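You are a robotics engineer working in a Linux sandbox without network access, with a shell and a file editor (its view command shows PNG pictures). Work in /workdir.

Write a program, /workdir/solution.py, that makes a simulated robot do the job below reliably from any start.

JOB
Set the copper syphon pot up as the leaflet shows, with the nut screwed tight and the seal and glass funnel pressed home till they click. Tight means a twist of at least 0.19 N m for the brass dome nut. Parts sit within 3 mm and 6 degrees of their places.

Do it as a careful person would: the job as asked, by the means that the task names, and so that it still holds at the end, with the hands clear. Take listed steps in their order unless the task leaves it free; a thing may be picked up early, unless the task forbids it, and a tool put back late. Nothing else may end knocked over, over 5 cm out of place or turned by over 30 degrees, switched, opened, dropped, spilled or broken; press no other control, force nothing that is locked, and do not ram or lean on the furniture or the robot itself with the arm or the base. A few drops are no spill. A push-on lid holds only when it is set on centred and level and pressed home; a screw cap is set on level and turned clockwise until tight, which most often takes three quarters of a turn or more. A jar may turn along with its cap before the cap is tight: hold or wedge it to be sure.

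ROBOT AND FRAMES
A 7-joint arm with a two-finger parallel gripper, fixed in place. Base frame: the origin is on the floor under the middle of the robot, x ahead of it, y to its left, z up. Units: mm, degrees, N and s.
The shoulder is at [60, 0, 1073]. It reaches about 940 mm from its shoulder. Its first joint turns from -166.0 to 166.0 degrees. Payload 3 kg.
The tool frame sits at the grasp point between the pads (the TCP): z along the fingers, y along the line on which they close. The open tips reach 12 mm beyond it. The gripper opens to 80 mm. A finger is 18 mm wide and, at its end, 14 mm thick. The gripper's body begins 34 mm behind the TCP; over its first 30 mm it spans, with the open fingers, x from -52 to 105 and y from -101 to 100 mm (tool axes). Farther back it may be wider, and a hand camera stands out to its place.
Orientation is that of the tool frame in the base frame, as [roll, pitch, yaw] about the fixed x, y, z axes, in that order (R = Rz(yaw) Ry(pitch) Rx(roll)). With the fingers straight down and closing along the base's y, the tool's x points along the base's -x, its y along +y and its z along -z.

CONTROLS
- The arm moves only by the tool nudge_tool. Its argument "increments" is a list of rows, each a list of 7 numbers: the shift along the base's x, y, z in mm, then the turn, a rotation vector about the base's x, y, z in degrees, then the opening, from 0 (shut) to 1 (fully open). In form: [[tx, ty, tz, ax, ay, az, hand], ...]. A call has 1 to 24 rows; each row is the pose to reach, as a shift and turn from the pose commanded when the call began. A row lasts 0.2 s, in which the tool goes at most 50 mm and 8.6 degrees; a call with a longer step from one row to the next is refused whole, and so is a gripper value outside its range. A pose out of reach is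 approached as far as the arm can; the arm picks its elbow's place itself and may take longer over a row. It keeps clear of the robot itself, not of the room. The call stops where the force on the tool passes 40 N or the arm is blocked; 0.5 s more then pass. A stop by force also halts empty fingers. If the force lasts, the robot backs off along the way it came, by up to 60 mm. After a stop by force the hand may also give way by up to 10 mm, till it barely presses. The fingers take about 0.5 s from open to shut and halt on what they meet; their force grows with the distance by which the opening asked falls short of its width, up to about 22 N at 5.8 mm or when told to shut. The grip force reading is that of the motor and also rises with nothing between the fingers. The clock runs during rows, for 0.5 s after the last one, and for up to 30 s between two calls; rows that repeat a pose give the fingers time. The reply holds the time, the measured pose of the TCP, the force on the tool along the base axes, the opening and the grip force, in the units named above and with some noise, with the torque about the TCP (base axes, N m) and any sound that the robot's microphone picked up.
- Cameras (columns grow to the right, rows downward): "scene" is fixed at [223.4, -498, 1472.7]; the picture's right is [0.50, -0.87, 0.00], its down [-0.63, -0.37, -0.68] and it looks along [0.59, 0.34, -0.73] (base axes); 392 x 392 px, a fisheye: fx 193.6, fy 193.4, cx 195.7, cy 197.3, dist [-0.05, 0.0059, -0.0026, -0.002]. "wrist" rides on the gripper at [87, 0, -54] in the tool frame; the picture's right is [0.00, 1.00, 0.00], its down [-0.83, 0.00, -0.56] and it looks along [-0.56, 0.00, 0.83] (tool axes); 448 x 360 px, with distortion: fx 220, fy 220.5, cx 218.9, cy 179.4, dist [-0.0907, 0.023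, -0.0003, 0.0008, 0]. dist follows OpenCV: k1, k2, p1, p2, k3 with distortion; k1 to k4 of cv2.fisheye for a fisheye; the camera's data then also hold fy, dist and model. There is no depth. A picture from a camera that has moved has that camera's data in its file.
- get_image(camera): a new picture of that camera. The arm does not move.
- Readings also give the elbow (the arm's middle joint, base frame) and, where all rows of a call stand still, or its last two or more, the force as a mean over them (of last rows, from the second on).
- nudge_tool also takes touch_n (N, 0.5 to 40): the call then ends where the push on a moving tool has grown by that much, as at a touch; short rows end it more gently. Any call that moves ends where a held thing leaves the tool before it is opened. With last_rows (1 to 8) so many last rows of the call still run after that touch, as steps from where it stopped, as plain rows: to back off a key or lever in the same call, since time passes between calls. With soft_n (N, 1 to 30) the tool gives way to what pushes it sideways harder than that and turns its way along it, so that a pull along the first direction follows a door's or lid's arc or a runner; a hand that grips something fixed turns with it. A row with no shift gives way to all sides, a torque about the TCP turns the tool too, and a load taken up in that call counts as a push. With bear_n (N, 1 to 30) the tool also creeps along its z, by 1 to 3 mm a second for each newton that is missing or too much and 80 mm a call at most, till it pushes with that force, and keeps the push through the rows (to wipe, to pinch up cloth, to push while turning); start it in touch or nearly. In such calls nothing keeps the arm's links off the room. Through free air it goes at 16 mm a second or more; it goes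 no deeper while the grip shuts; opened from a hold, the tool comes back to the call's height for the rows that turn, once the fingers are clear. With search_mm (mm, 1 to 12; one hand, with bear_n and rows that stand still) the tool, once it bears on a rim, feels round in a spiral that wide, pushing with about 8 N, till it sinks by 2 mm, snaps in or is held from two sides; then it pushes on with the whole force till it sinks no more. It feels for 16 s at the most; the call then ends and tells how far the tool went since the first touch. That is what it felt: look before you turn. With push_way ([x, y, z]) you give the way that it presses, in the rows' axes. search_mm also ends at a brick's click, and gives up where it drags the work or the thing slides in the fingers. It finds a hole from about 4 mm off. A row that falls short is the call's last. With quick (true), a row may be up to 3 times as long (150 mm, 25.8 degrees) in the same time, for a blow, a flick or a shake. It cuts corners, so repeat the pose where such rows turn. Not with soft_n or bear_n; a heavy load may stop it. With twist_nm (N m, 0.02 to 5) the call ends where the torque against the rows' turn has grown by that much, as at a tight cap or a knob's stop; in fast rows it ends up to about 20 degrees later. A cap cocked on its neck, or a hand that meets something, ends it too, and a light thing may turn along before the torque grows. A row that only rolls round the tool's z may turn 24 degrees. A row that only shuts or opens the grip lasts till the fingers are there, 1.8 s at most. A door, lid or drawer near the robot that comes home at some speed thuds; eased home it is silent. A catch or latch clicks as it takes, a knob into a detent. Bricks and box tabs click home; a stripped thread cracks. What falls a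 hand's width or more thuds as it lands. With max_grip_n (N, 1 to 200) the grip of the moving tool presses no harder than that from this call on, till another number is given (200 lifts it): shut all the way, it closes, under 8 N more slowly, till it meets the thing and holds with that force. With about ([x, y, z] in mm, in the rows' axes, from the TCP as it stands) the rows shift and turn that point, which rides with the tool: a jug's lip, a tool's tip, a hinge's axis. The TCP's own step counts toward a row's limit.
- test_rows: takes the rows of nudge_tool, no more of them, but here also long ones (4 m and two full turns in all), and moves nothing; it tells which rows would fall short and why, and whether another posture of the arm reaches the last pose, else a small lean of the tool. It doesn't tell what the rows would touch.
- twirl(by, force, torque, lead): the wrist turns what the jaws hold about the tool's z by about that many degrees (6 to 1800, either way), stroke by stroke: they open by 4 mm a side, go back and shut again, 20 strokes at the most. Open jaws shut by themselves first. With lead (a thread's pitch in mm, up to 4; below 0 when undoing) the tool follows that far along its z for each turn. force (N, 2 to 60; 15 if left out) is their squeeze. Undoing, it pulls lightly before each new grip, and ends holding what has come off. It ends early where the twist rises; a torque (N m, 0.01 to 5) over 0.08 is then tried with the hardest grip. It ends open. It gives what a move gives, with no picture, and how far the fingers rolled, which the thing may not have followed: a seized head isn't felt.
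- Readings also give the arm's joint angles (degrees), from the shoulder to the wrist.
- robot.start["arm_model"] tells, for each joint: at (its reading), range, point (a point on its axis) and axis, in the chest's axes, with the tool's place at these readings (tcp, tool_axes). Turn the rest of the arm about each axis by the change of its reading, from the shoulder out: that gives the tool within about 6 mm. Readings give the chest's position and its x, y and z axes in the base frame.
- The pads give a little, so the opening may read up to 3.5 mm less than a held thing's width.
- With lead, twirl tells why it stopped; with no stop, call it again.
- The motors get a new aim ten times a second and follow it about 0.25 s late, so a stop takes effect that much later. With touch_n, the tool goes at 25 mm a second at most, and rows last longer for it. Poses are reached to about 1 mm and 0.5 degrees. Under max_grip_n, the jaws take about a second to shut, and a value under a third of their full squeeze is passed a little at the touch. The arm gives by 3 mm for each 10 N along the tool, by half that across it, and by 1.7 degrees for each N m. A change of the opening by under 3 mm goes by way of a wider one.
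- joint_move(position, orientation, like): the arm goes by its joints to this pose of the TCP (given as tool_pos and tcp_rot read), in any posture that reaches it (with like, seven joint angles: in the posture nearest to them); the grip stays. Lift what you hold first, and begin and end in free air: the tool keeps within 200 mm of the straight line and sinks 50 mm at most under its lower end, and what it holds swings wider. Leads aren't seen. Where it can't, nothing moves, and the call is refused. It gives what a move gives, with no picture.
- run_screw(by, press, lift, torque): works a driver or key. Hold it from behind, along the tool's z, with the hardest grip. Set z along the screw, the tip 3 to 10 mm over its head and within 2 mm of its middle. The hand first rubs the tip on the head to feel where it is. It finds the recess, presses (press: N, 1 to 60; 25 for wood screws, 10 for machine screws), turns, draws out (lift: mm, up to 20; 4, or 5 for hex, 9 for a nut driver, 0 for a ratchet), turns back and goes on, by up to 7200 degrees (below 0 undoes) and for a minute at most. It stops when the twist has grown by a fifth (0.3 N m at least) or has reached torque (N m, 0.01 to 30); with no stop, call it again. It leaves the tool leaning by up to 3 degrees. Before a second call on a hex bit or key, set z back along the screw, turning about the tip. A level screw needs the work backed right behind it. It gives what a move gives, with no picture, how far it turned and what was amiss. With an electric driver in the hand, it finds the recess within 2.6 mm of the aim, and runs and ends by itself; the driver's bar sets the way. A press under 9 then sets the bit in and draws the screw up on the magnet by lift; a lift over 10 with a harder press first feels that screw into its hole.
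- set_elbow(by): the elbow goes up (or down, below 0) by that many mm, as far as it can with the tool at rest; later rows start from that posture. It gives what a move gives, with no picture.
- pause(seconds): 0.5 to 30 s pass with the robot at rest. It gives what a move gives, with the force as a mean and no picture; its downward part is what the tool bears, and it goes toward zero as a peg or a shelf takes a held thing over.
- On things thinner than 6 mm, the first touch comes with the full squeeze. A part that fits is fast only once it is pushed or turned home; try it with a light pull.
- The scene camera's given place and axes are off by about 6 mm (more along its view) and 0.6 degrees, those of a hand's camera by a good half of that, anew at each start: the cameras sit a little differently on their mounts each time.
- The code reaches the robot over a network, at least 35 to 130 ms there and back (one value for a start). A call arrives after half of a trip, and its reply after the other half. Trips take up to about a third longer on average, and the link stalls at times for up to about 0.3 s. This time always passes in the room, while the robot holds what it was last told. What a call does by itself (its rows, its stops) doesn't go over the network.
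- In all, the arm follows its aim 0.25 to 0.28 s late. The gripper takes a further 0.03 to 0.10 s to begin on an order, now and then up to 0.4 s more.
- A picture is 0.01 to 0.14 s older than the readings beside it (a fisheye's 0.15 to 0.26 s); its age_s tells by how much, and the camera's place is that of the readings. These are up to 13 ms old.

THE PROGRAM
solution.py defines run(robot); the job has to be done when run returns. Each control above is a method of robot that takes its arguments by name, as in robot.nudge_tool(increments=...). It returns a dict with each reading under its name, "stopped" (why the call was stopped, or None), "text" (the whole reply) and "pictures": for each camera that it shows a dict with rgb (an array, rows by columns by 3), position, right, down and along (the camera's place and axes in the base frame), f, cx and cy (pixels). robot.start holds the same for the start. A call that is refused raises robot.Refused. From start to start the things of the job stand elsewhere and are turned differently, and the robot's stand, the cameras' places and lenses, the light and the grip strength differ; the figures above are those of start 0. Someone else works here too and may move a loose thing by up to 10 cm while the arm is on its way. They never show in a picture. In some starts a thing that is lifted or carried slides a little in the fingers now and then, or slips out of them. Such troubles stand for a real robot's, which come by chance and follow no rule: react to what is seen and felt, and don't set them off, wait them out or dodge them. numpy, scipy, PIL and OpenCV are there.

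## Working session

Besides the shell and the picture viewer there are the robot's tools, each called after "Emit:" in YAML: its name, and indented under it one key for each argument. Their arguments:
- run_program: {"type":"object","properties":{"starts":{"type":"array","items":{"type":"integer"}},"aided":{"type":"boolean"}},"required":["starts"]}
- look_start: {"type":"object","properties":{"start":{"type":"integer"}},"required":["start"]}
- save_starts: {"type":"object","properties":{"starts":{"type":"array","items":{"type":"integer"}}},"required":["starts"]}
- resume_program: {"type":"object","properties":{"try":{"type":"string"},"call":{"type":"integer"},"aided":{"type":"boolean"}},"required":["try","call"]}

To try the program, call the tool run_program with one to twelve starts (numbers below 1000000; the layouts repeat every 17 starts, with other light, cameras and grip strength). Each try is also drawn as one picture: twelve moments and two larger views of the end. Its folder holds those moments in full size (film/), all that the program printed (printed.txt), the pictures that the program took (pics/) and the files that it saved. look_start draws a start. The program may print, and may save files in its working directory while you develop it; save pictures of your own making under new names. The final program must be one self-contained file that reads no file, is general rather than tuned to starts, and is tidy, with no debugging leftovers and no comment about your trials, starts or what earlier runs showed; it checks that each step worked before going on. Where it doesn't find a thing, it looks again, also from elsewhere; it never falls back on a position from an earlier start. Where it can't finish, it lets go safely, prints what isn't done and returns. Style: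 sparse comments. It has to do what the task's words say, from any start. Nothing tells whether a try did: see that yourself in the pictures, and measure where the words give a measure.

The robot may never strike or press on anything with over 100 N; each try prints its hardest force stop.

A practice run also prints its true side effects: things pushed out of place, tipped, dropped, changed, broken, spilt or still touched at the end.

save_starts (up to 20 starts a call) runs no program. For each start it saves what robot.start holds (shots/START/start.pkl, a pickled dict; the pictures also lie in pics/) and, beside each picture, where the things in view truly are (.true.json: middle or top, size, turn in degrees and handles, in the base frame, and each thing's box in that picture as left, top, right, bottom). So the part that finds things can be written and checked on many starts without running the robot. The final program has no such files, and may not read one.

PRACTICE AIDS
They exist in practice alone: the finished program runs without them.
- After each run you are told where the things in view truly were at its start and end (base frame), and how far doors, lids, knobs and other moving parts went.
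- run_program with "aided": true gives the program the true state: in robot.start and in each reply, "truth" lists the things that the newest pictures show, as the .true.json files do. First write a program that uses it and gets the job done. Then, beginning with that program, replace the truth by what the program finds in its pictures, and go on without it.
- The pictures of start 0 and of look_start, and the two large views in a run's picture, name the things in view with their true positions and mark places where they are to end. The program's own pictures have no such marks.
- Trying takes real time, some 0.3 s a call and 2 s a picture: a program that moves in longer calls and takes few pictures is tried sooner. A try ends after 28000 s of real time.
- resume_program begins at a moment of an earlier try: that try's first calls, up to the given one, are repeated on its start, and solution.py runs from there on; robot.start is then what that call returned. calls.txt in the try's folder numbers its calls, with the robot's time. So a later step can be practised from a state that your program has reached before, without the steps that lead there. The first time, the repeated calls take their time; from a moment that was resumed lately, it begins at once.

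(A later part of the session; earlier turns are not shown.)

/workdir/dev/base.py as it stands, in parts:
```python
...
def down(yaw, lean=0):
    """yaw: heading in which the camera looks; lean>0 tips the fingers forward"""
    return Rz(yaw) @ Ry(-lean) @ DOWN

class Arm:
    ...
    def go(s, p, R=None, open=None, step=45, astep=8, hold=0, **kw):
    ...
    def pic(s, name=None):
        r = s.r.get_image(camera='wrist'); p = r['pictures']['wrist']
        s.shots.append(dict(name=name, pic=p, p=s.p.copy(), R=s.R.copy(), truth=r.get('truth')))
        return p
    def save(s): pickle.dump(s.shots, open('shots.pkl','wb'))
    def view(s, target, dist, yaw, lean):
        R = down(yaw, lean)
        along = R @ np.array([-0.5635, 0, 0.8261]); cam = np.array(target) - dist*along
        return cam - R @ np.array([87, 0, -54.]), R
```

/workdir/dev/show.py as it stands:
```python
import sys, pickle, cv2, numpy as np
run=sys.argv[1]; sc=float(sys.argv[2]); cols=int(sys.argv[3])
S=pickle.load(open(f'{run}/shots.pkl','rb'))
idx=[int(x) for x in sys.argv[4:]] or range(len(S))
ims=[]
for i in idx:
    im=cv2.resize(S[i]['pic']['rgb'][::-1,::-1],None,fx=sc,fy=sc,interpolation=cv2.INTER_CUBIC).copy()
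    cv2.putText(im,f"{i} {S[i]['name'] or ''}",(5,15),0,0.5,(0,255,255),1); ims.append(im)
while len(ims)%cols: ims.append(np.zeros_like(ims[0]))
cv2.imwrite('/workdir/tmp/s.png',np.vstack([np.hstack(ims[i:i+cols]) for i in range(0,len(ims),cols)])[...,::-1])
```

View /workdir/tmp/s.png

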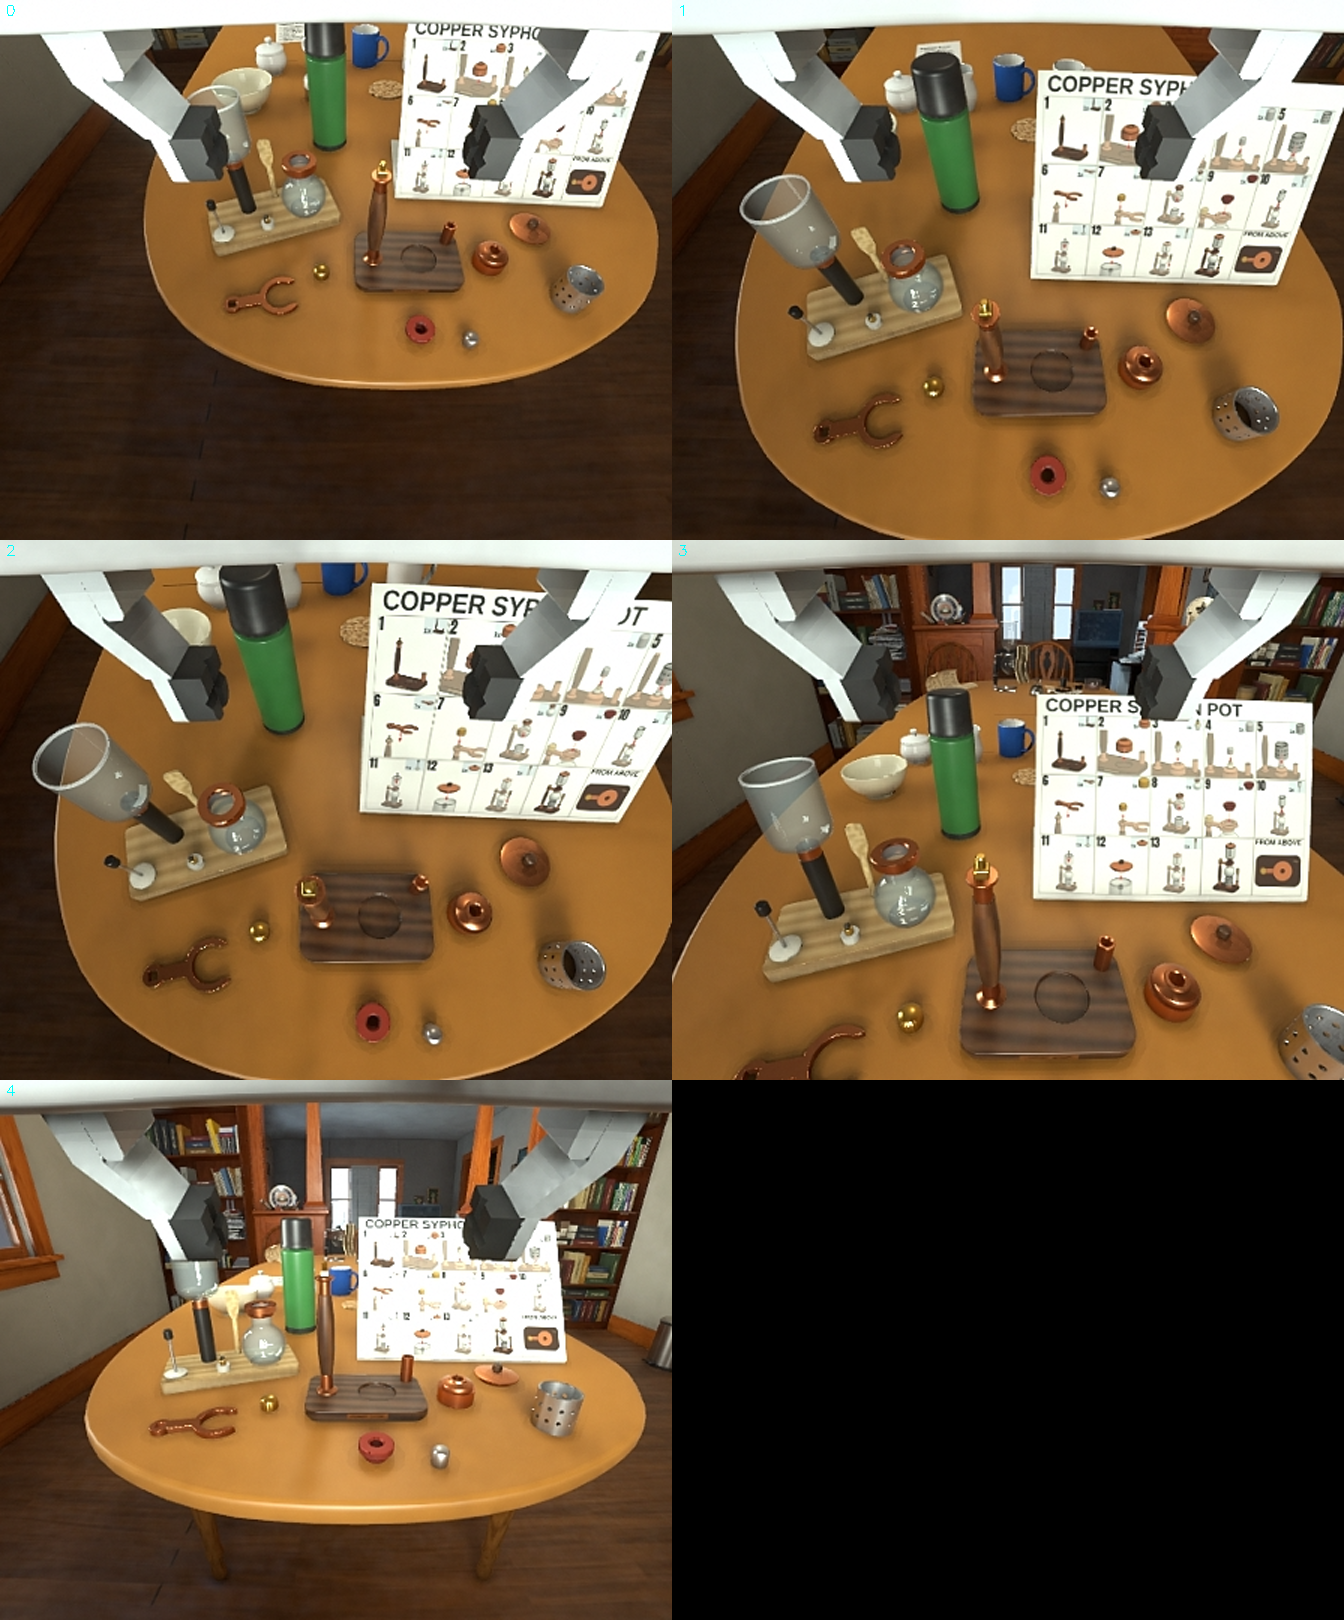

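View /workdir/runs/003_start0/film.png

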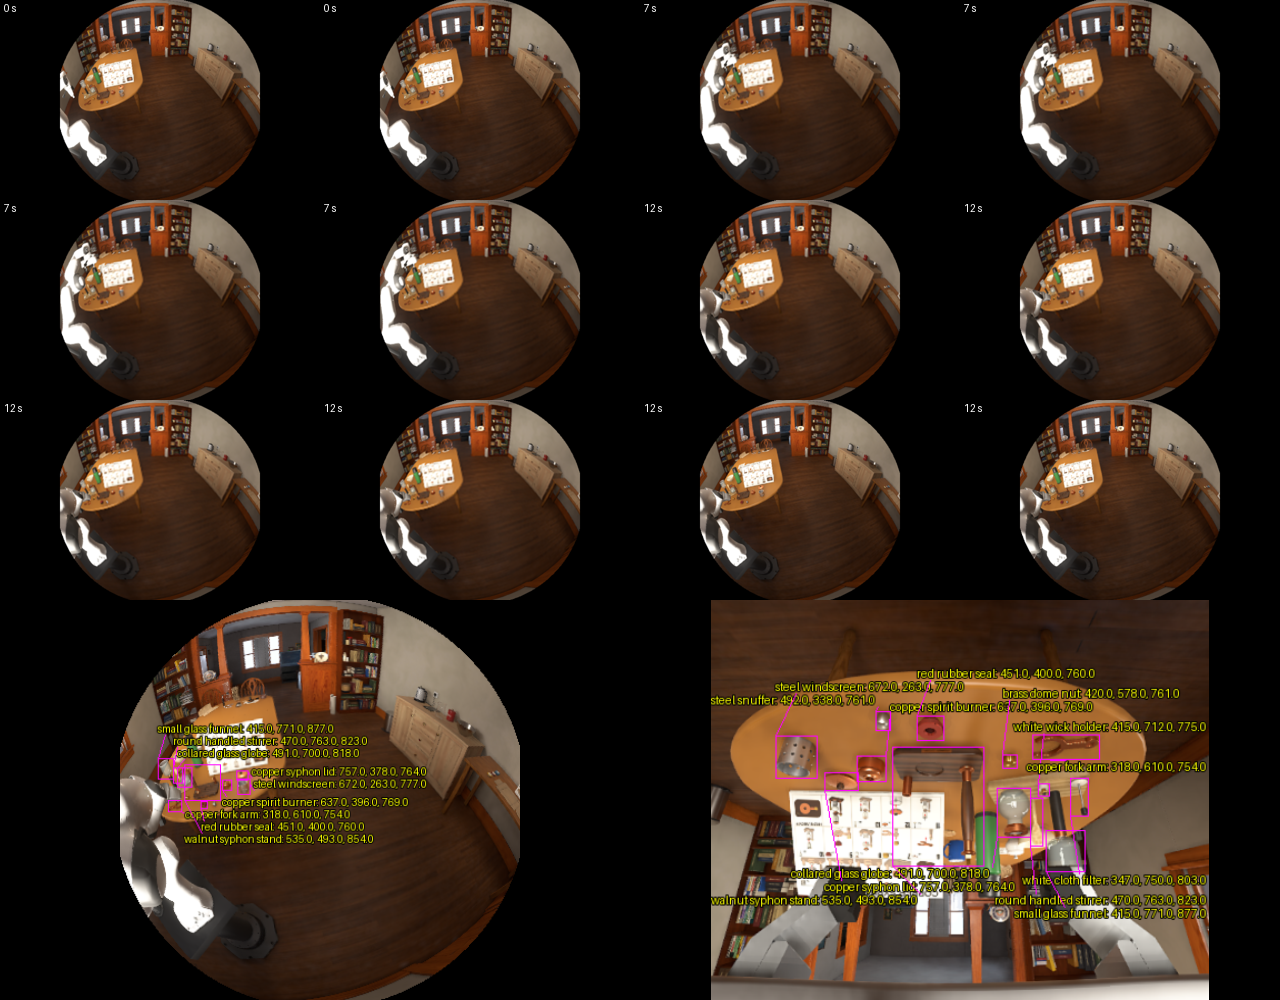

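```bash
cd /workdir && cat > dev/geo.py <<'E'
import numpy as np, cv2, pickle
def K(p): return np.array([[p['f'],0,p['cx']],[0,p['fy'],p['cy']],[0,0,1.]])
def Rc(p): return np.array([p['right'],p['down'],p['along']])
def rays(p, uv):
    n=cv2.undistortPointsIter(np.array(uv,float).reshape(-1,1,2),K(p),np.array(p['dist']),None,None,(3,30,1e-9)).reshape(-1,2)
    d=np.c_[n,np.ones(len(n))]@Rc(p); return d/np.linalg.norm(d,axis=1)[:,None]
def proj(p,X):
    c=(np.array(X,float).reshape(-1,3)-p['position'])@Rc(p).T
    return cv2.projectPoints(c,np.zeros(3),np.zeros(3),K(p),np.array(p['dist']))[0].reshape(-1,2)
def tri(obs):
    A=np.zeros((3,3));b=np.zeros(3)
    for p,uv in obs:
        d=rays(p,uv)[0];M=np.eye(3)-np.outer(d,d);A+=M;b+=M@p['position']
    return np.linalg.solve(A,b)
def unflip(x,y,sc): return (447-((x+.5)/sc-.5),359-((y+.5)/sc-.5))
def uvz(X): return np.array([(X[0]+X[1])/2**.5,(X[0]-X[1])/2**.5,X[2]])
E
cat > tmp/a.py <<'E'
import sys; sys.path.insert(0,'dev')
from geo import *
S=pickle.load(open('runs/003_start0/shots.pkl','rb')); P=[s['pic'] for s in S]
f=lambda i,x,y:(P[i],unflip(x-672*(i%2),y-540*(i//2),1.5))
for n,o in dict(bl=[f(1,1031,278),f(3,1033,897),f(4,357,1358)],br=[f(1,1276,283),f(3,1307,899),f(4,566,1361)],tl=[f(1,1038,70),f(3,1035,694),f(4,359,1217)],tr=[f(3,1313,700),f(4,553,1221)]).items():
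    X=tri(o);print(n,X.round(),uvz(X).round())
E
python3 tmp/a.py
```

```text
bl [646. 606. 754.] [885.  29. 754.]
br [934. 298. 754.] [871. 450. 754.]
tl [ 753.  707. 1014.] [1032.   32. 1014.]
tr [1047.  401. 1018.] [1024.  457. 1018.]
```

```bash
cd /workdir && cat > dev/e1.py <<'E'
def W(u,v,z): return np.array([(u+v)/2**.5,(u-v)/2**.5,z])
def run(robot):
    a = Arm(robot)
    a.go([400,400,1150], down(45))
    a.go(W(750,200,1150), down(45,30))
    for row,vs in ((0.78,(85,170,260,350)),(0.48,(370,290,200,110)),(0.17,(130,200,290,370))):
        for v in vs:
            t=W(880+148*row,v,754+262*row)
            yaw=45-(v-150)*0.05
            t=t+np.array([0,0,15])
            p,R=a.view(t,150,yaw,32 if row>0.3 else 22)
            r=a.go(p,R,hold=1); print(p.round(),r['tool_pos'],r['tcp_rot'],r['wrist_force'])
            a.pic()
    a.go(W(700,300,1100))
    a.save()
E
cat dev/base.py dev/e1.py > solution.py
```

```text
(no output)
```

Emit:
run_program:
  starts: [9]

```text
start 9: the program ran to its end; ended at 23 s after 27 calls; force stops 0; side effects: none; picture: runs/004_start9/film.png
truly, at the start (base frame, mm): copper spirit burner middle [637.0, 380.0, 769.0], turned -49.0 degrees; white wick holder middle [407.0, 717.0, 775.0], turned -21.0 degrees; steel snuffer middle [484.0, 325.0, 761.0], turned -65.0 degrees; steel windscreen middle [697.0, 260.0, 777.0], turned -61.0 degrees; copper fork arm middle [339.0, 605.0, 754.0], turned -58.0 degrees; collared glass globe middle [484.0, 711.0, 818.0], turned -21.0 degrees; white cloth filter middle [336.0, 751.0, 803.0], turned -21.0 degrees; copper syphon lid middle [753.0, 369.0, 764.0], turned -43.0 degrees; round handled stirrer middle [458.0, 772.0, 823.0], turned -21.0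 degrees; brass dome nut middle [473.0, 423.0, 761.0], turned -62.0 degrees; red rubber seal middle [583.0, 295.0, 760.0], turned -42.0 degrees; small glass funnel middle [402.0, 777.0, 877.0], turned -21.0 degrees; walnut syphon stand middle [535.0, 493.0, 854.0], turned -45.0 degrees
truly, at the end (base frame, mm): copper spirit burner middle [637.0, 380.0, 769.0], turned -49.0 degrees; white wick holder middle [407.0, 717.0, 775.0], turned -21.0 degrees; steel snuffer middle [484.0, 325.0, 761.0], turned -65.0 degrees; steel windscreen middle [697.0, 260.0, 777.0], turned -61.0 degrees; copper fork arm middle [339.0, 605.0, 754.0], turned -58.0 degrees; collared glass globe middle [484.0, 711.0, 818.0], turned -21.0 degrees; white cloth filter middle [336.0, 751.0, 803.0], turned -21.0 degrees; copper syphon lid middle [753.0, 369.0, 764.0], turned -43.0 degrees; round handled stirrer middle [458.0, 772.0, 823.0], turned -21.0 degrees; brass dome nut middle [473.0, 423.0, 761.0], turned -62.0 degrees; red rubber seal middle [583.0, 295.0, 760.0], turned -42.0 degrees; small glass funnel middle [402.0, 777.0, 877.0], turned -21.0 degrees; leaflet middle [889.0, 482.0, 883.0], turned -43.0 degrees; walnut syphon stand middle [535.0, 493.0, 854.0], turned -45.0 degrees
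[ 741.  618. 1034.] [733.0, 589.8, 1046.2] [180.0, 32.0, -132.2] [-0.2, 0.3, 0.4]
[ 799.  559. 1034.] [736.0, 586.9, 1045.6] [180.0, 31.9, -132.1] [-0.3, -1.1, 1.0]
[ 861.  498. 1034.] [742.3, 580.1, 1044.1] [-180.0, 31.9, -132.7] [-0.1, -0.1, -0.2]
[ 923.  436. 1034.] [748.3, 573.3, 1044.3] [-180.0, 32.0, -133.2] [-0.1, 0.1, -0.6]
[905. 391. 955.] [806.1, 503.1, 1009.8] [-179.9, 32.0, -138.1] [0.4, -0.8, -0.4]
[850. 446. 955.] [833.8, 464.3, 973.7] [180.0, 32.1, -140.8] [-0.3, -0.2, -0.6]
[788. 507. 955.] [787.7, 508.3, 956.2] [180.0, 32.1, -137.3] [0.3, 0.2, -0.2]
[726. 569. 955.] [725.9, 569.0, 954.3] [179.9, 32.1, -133.3] [-0.2, 1.1, -0.1]
[715. 531. 879.] [716.1, 529.0, 879.7] [-179.8, 22.0, -133.5] [-0.3, 0.0, 0.0]
[764. 482. 879.] [763.5, 483.5, 879.8] [-180.0, 21.7, -137.6] [0.0, -0.5, -0.2]
[826. 420. 879.] [826.5, 420.0, 878.5] [179.6, 22.0, -142.1] [0.1, 0.0, -0.1]
[882. 365. 879.] [836.1, 410.0, 878.4] [180.0, 22.3, -142.9] [0.3, -0.8, -0.2]
```

```bash
cd /workdir && python3 dev/show.py runs/004_start9 1.8 2 0 3 4 5 6 7
```

```text
(no output)
```

View /workdir/tmp/s.png

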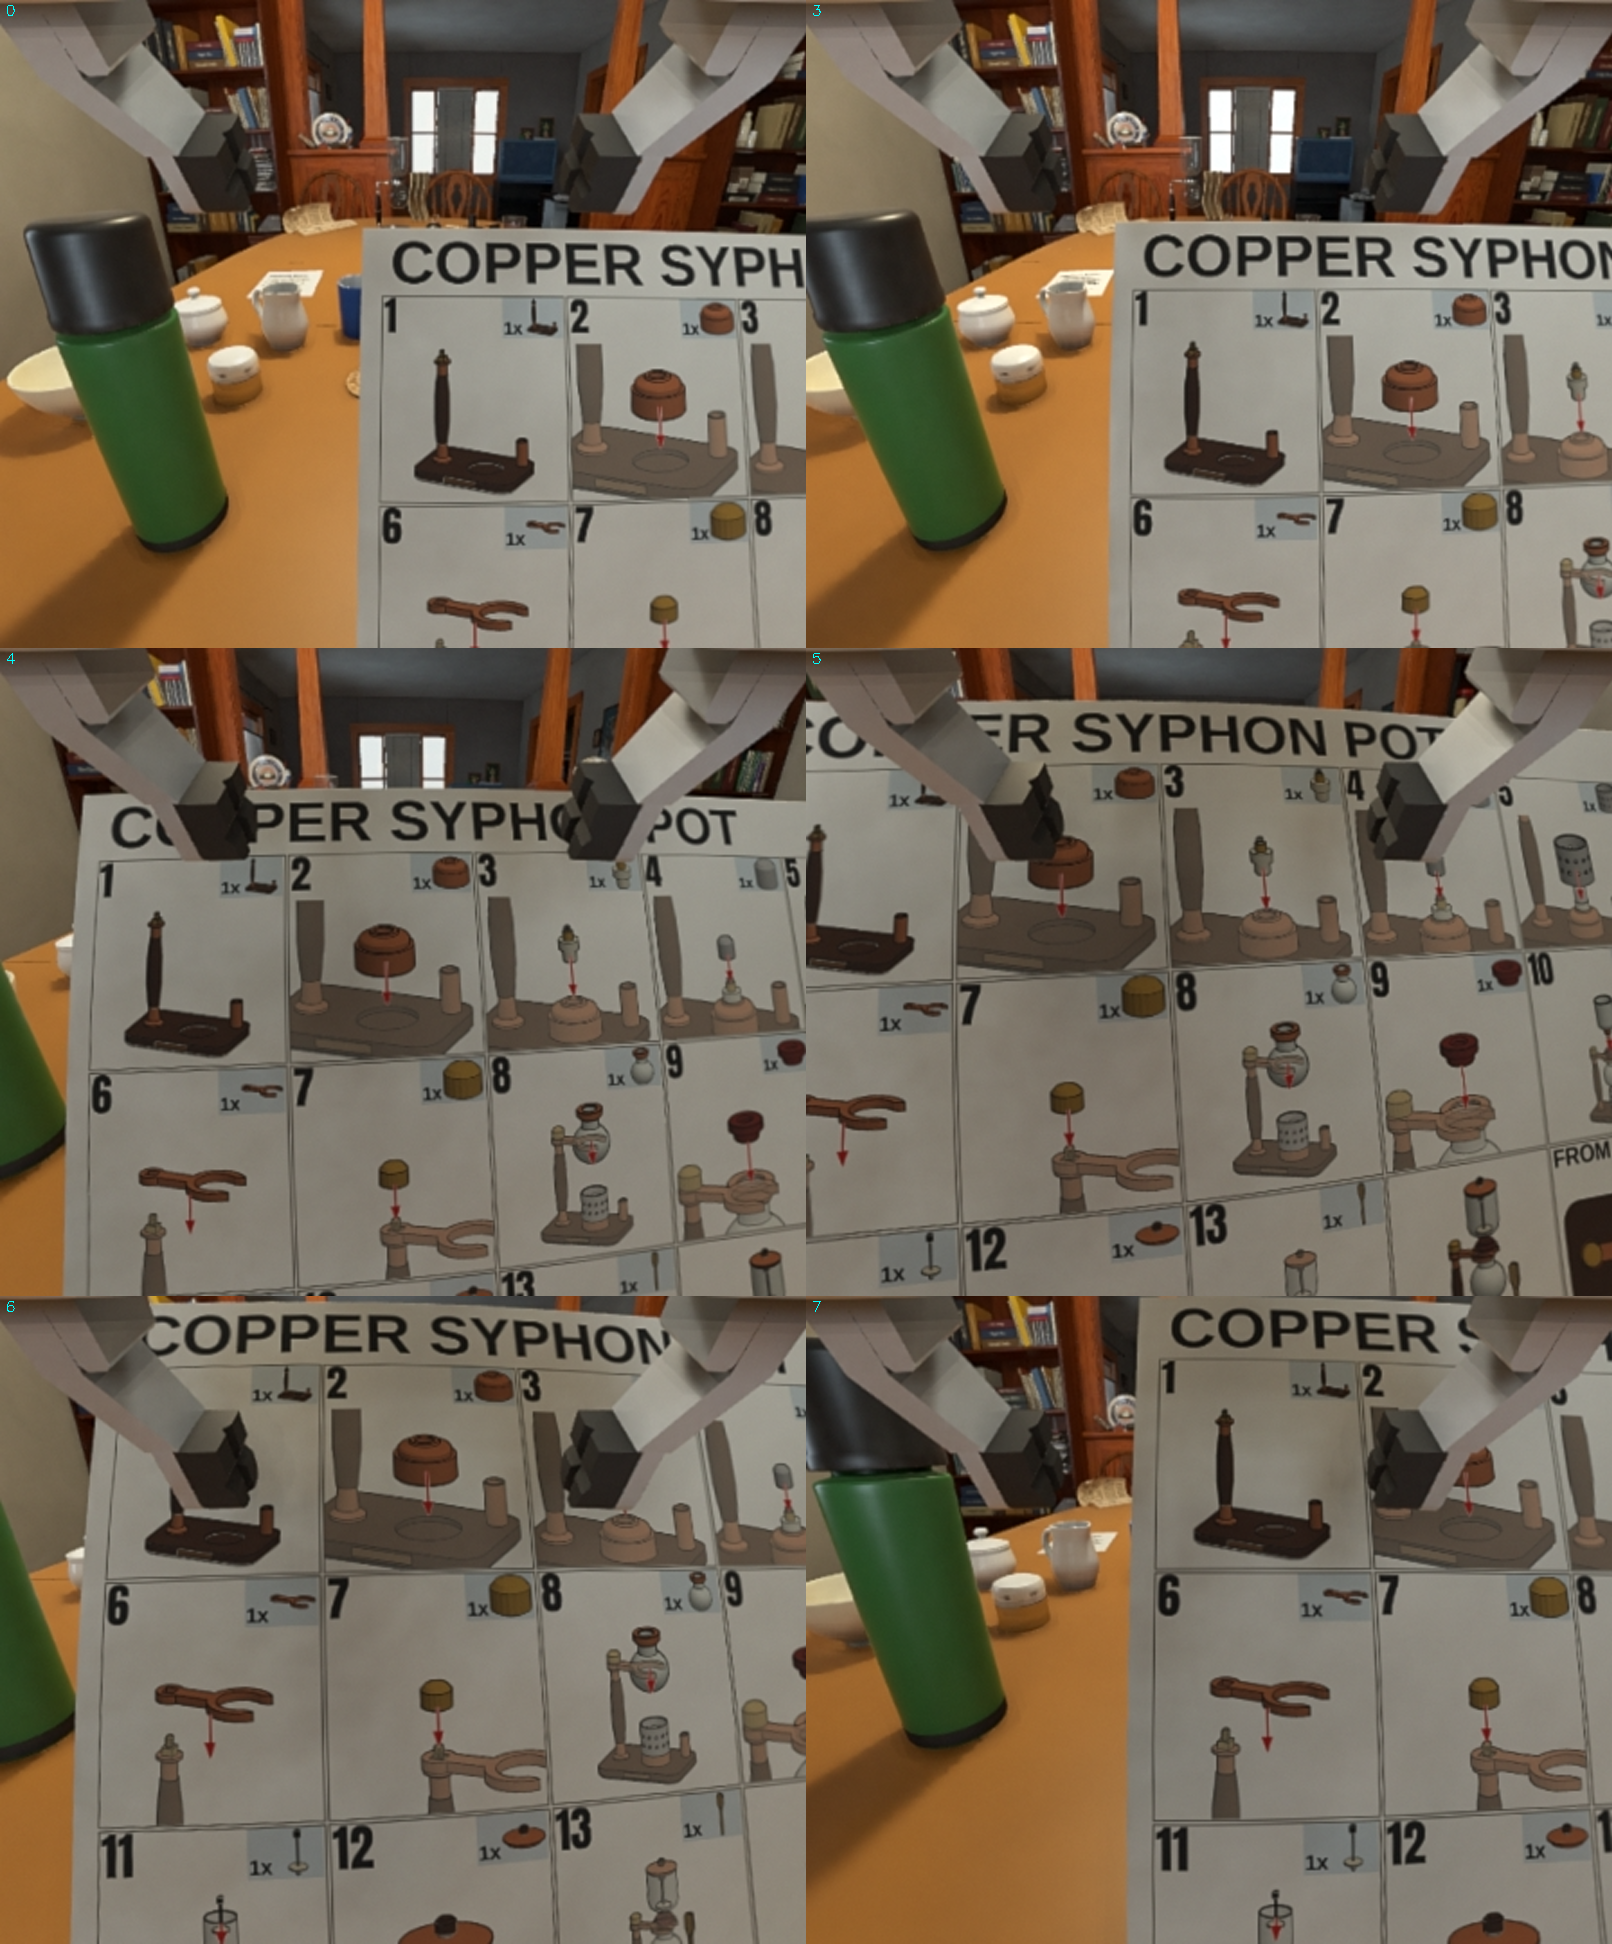

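```bash
cd /workdir && python3 dev/show.py runs/004_start9 2 2 8 9 10 11
```

```text
(no output)
```

View /workdir/tmp/s.png

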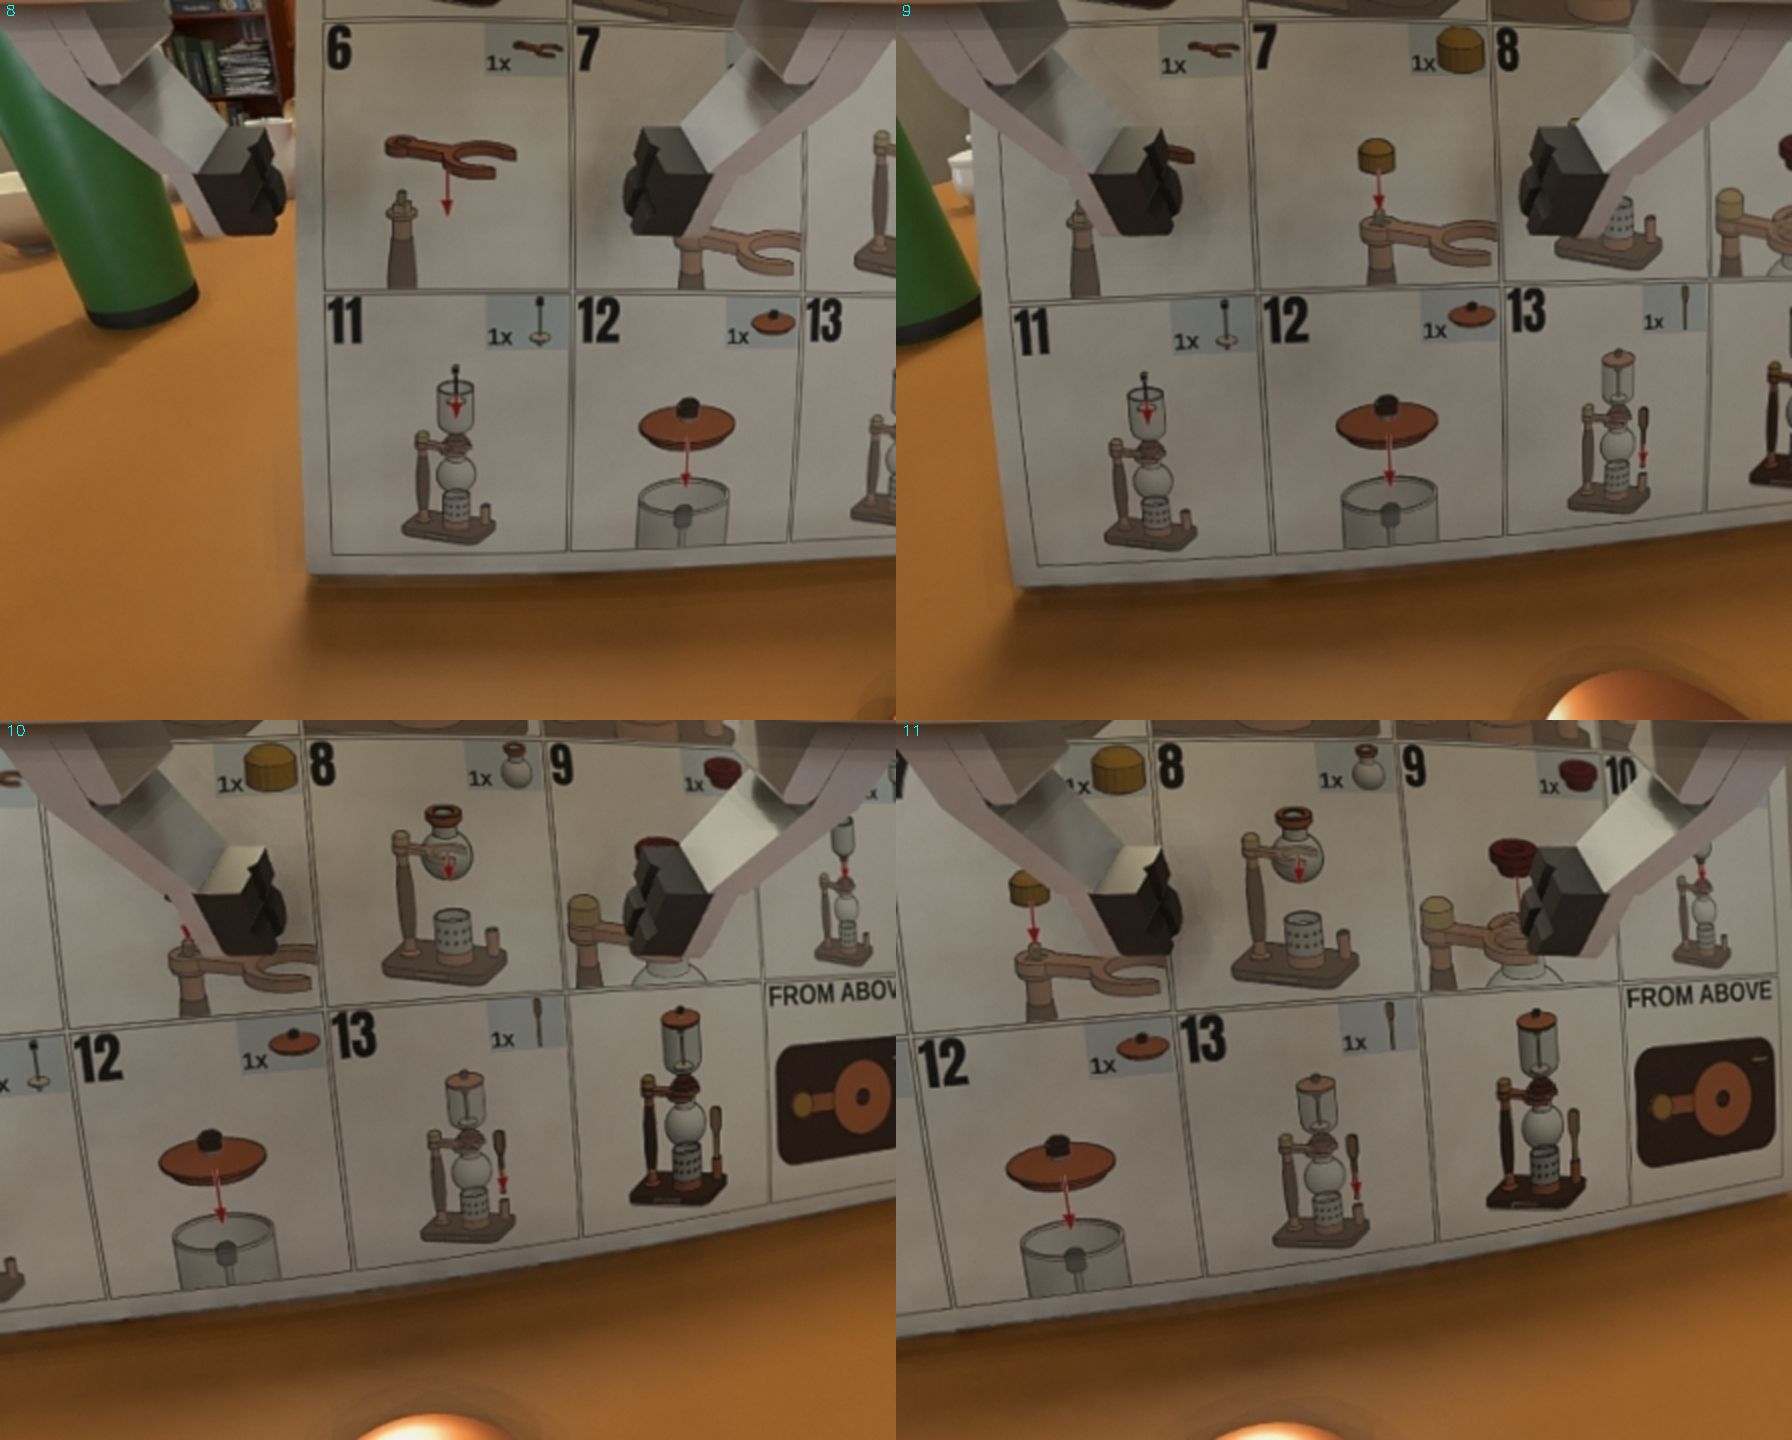

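```bash
cd /workdir && cat > tmp/a.py <<'E'
import pickle, json, numpy as np, cv2
ims=[]
for s in (1,2,5,6,12,15):
    d=pickle.load(open(f'shots/{s}/start.pkl','rb'))
    p=d['pictures']['scene']; ims.append(p['rgb']); print(s,p['position'],p['along'],p['right'])
g=np.vstack([np.hstack(ims[i*3:i*3+3]) for i in range(2)])
cv2.imwrite(f'tmp/s.png',cv2.resize(g[...,::-1],None,fx=1.3,fy=1.3))
for s in range(17):
    p=pickle.load(open(f'shots/{s}/start.pkl','rb')); w=p['pictures']['wrist']
    from scipy.spatial.transform import Rotation as Rot
    R=Rot.from_euler('xyz',p['tcp_rot'],degrees=True).as_matrix()
    print(s,w['f'],w['fy'],w['cx'],w['cy'],w['dist'],(R.T@(w['position']-p['tool_pos'])).round(1),(R.T@w['along']).round(3),(R.T@w['right']).round(3),w['age_s'])
E
python3 tmp/a.py
```

```text
1 [  54.4  501.9 1473.7] [ 0.7604  0.3286 -0.5602] [ 0.3967 -0.9179  0.    ]
2 [ 402.6  649.3 1311.8] [ 0.4389 -0.1288 -0.8893] [-0.2816 -0.9595  0.    ]
5 [ 222.5  500.5 1471.7] [ 0.4185  0.075  -0.9051] [ 0.1764 -0.9843  0.    ]
6 [ 224.3  651.  1313.1] [ 0.7394  0.1768 -0.6497] [ 0.2325 -0.9726  0.    ]
12 [ 221.8  502.7 1312.1] [ 0.3085  0.4567 -0.8344] [ 0.8286 -0.5598  0.    ]
15 [ 400.   503.  1471.9] [-0.0009  0.5015 -0.8651] [1.     0.0017 0.    ]
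0 220.0 220.5 218.9 179.4 [-0.0907  0.023  -0.0003  0.0008  0.    ] [ 86.9   0.6 -54.2] [-0.564 -0.     0.826] [-0.001  1.     0.   ] 0.015
1 220.0 220.5 218.9 179.4 [-0.0907  0.023  -0.0003  0.0008  0.    ] [ 86.   -0.5 -54.2] [-0.563 -0.     0.826] [0.001 1.    0.001] 0.033
2 220.0 220.5 218.9 179.4 [-0.0907  0.023  -0.0003  0.0008  0.    ] [ 87.1  -0.6 -54. ] [-0.563 -0.001  0.826] [-0.     1.     0.002] 0.091
3 220.0 220.5 218.9 179.4 [-0.0907  0.023  -0.0003  0.0008  0.    ] [ 86.3   0.6 -54.4] [-0.561  0.001  0.828] [ 0.001  1.    -0.001] 0.039
4 220.0 220.5 218.9 179.4 [-0.0907  0.023  -0.0003  0.0008  0.    ] [ 87.1  -0.5 -54.3] [-0.562 -0.     0.827] [0.001 1.    0.001] 0.048
5 220.0 220.5 218.9 179.4 [-0.0907  0.023  -0.0003  0.0008  0.    ] [ 86.6  -0.6 -54.2] [-0.563  0.001  0.826] [0.003 1.    0.001] 0.044
6 220.0 220.5 218.9 179.4 [-0.0907  0.023  -0.0003  0.0008  0.    ] [ 86.7  -0.8 -54.2] [-0.561  0.001  0.828] [0.001 1.    0.   ] 0.089
7 220.0 220.5 218.9 179.4 [-0.0907  0.023  -0.0003  0.0008  0.    ] [ 87.4  -0.7 -54.2] [-0.562  0.     0.827] [-0.     1.    -0.001] 0.02
8 220.0 220.5 218.9 179.4 [-0.0907  0.023  -0.0003  0.0008  0.    ] [ 86.1  -0.1 -54. ] [-0.562 -0.     0.827] [0. 1. 0.] 0.037
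9 220.0 220.5 218.9 179.4 [-0.0907  0.023  -0.0003  0.0008  0.    ] [ 87.3  -0.2 -53.9] [-0.562 -0.     0.828] [0. 1. 0.] 0.035
10 220.0 220.5 218.9 179.4 [-0.0907  0.023  -0.0003  0.0008  0.    ] [ 86.2  -0.1 -54. ] [-0.562 -0.     0.827] [-0.  1.  0.] 0.042
11 220.0 220.5 218.9 179.4 [-0.0907  0.023  -0.0003  0.0008  0.    ] [ 87.2   0.1 -54. ] [-0.561  0.002  0.828] [ 0.002  1.    -0.001] 0.04
12 220.0 220.5 218.9 179.4 [-0.0907  0.023  -0.0003  0.0008  0.    ] [ 87.   -0.6 -54.2] [-0.562 -0.     0.827] [0.    1.    0.001] 0.038
13 220.0 220.5 218.9 179.4 [-0.0907  0.023  -0.0003  0.0008  0.    ] [ 87.4   0.2 -54.4] [-0.562 -0.     0.827] [0. 1. 0.] 0.048
14 220.0 220.5 218.9 179.4 [-0.0907  0.023  -0.0003  0.0008  0.    ] [ 86.9  -0.4 -54.3] [-0.562 -0.     0.827] [0.001 1.    0.001] 0.049
15 220.0 220.5 218.9 179.4 [-0.0907  0.023  -0.0003  0.0008  0.    ] [ 85.8   0.  -54.1] [-0.562  0.002  0.827] [ 0.001  1.    -0.002] 0.042
16 220.0 220.5 218.9 179.4 [-0.0907  0.023  -0.0003  0.0008  0.    ] [ 86.2  -0.4 -54.2] [-0.563  0.001  0.826] [0.002 1.    0.   ] 0.04
```

View /workdir/tmp/s.png

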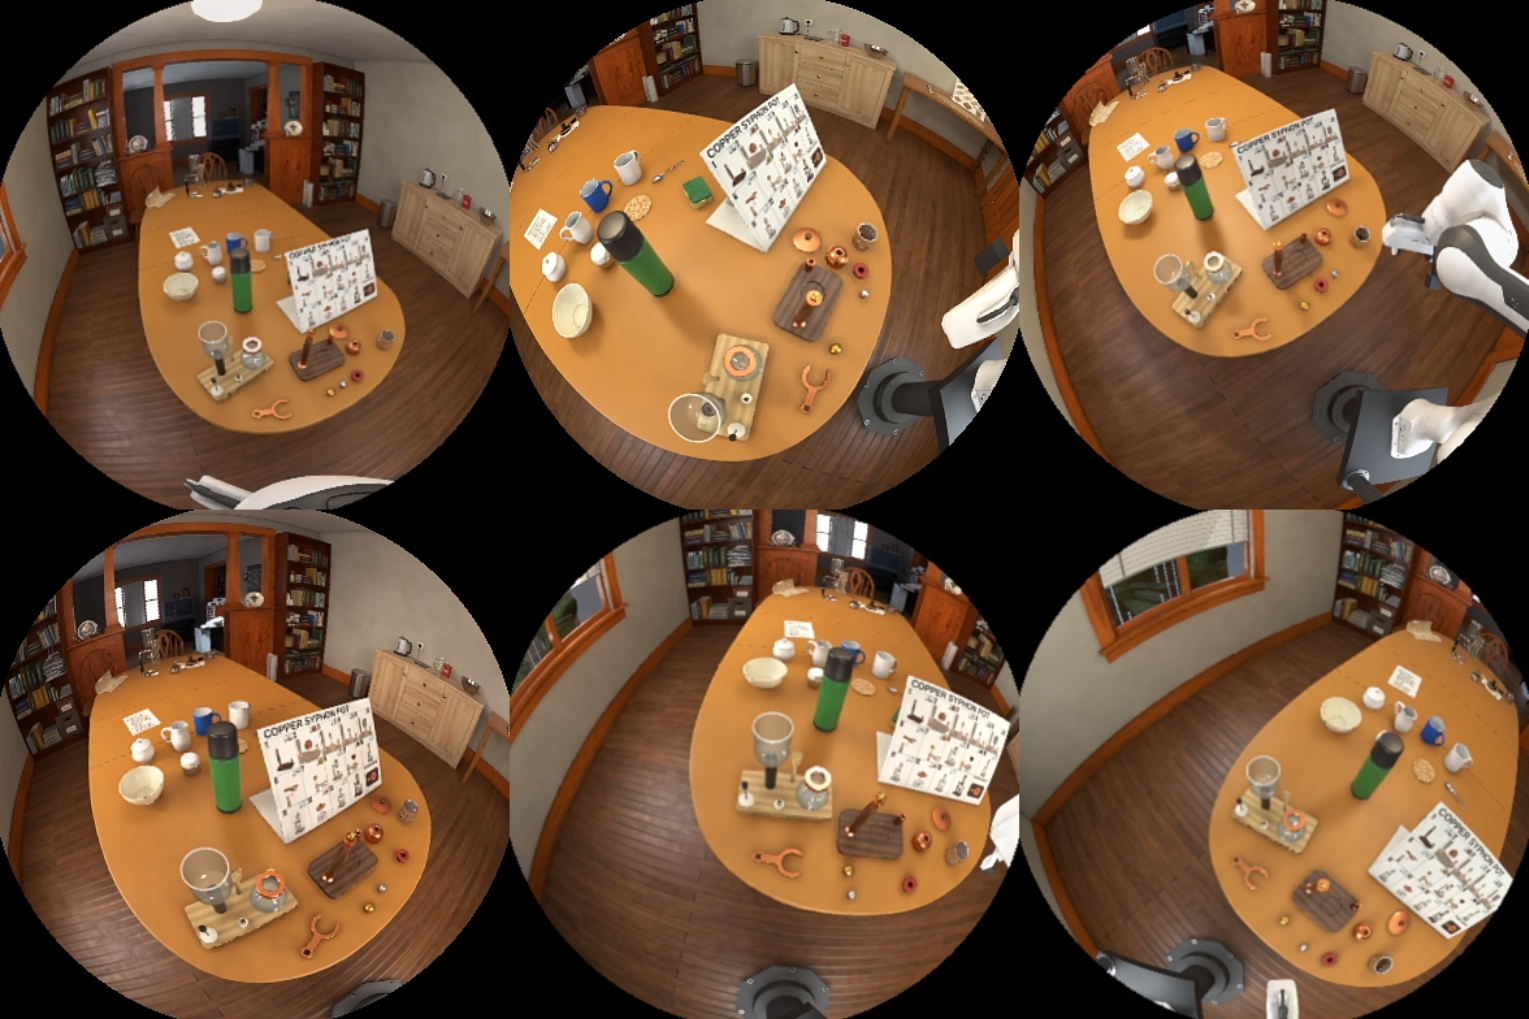

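```bash
cd /workdir && cat > tmp/a.py <<'E'
import pickle, numpy as np
for r in ('003_start0','004_start9'):
  for s in pickle.load(open(f'runs/{r}/shots.pkl','rb')):
    w=s['pic'];R=s['R']
    print(s['p'],(R.T@(w['position']-s['p'])).round(1),(R.T@w['along']).round(4),(R.T@w['right']).round(4),w['age_s'])
E
python3 tmp/a.py; cat runs/004_start9/printed.txt | head -5
```

```text
[ 299.3  400.6 1149.1] [ 87.4  -0.5 -54.3] [-0.5642  0.0017  0.8256] [ 2.2e-03  1.0e+00 -5.0e-04] 0.032
[ 479.4  478.4 1152.2] [ 86.7   0.5 -54.1] [-0.5628 -0.001   0.8266] [-1.0e-04  1.0e+00  1.1e-03] 0.024
[ 531.7  529.2 1149.2] [ 86.9   0.3 -54.2] [-5.642e-01 -2.000e-04  8.256e-01] [-1.e-04  1.e+00  3.e-04] 0.019
[ 449.9  450.3 1099.6] [ 86.6   0.9 -53.8] [-0.5648 -0.0011  0.8252] [0.0011 1.     0.0022] 0.017
[ 276.4  278.7 1014.4] [ 86.5   0.4 -53.9] [-5.634e-01  4.000e-04  8.260e-01] [ 5.e-04  1.e+00 -2.e-04] 0.043
[ 733.   589.8 1046.2] [ 86.6   0.1 -54.1] [-0.5617  0.0012  0.8274] [ 9.e-04  1.e+00 -9.e-04] 0.046
[ 736.   586.9 1045.6] [ 86.8   0.4 -54.1] [-5.618e-01  4.000e-04  8.272e-01] [-7.e-04  1.e+00 -9.e-04] 0.056
[ 742.3  580.1 1044.1] [ 86.6   0.1 -54.4] [-5.622e-01  7.000e-04  8.270e-01] [ 1.e-04  1.e+00 -9.e-04] 0.033
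[ 748.3  573.3 1044.3] [ 87.1  -0.2 -53.8] [-0.5608  0.0011  0.828 ] [ 6.e-04  1.e+00 -1.e-03] 0.053
[ 806.1  503.1 1009.8] [ 86.9   0.4 -54.2] [-0.5622  0.0014  0.827 ] [ 9.0e-04  1.0e+00 -1.2e-03] 0.056
[833.8 464.3 973.7] [ 87.1   0.2 -54.2] [-5.621e-01 -2.000e-04  8.270e-01] [4.e-04 1.e+00 5.e-04] 0.033
[787.7 508.3 956.2] [ 86.8  -0.3 -54.1] [-0.5609  0.0009  0.8278] [ 4.e-04  1.e+00 -7.e-04] 0.027
[725.9 569.  954.3] [ 86.9   0.2 -54.1] [-5.613e-01 -6.000e-04  8.277e-01] [-1.e-03  1.e+00  1.e-04] 0.043
[716.1 529.  879.7] [ 86.6   0.3 -54.3] [-5.612e-01  8.000e-04  8.277e-01] [-0.     1.    -0.001] 0.054
[763.5 483.5 879.8] [ 87.    0.4 -54.1] [-0.5625  0.      0.8268] [-3.e-04  1.e+00 -2.e-04] 0.044
[826.5 420.  878.5] [ 87.    0.4 -54. ] [-5.615e-01  6.000e-04  8.274e-01] [ 7.0000e-04  1.0001e+00 -1.0000e-04] 0.044
[836.1 410.  878.4] [ 87.1  -0.1 -54.3] [-0.5621  0.001   0.8271] [ 6.e-04  1.e+00 -9.e-04] 0.047
[ 741.  618. 1034.] [733.0, 589.8, 1046.2] [180.0, 32.0, -132.2] [-0.2, 0.3, 0.4]
[ 799.  559. 1034.] [736.0, 586.9, 1045.6] [180.0, 31.9, -132.1] [-0.3, -1.1, 1.0]
[ 861.  498. 1034.] [742.3, 580.1, 1044.1] [-180.0, 31.9, -132.7] [-0.1, -0.1, -0.2]
[ 923.  436. 1034.] [748.3, 573.3, 1044.3] [-180.0, 32.0, -133.2] [-0.1, 0.1, -0.6]
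[905. 391. 955.] [806.1, 503.1, 1009.8] [-179.9, 32.0, -138.1] [0.4, -0.8, -0.4]
```

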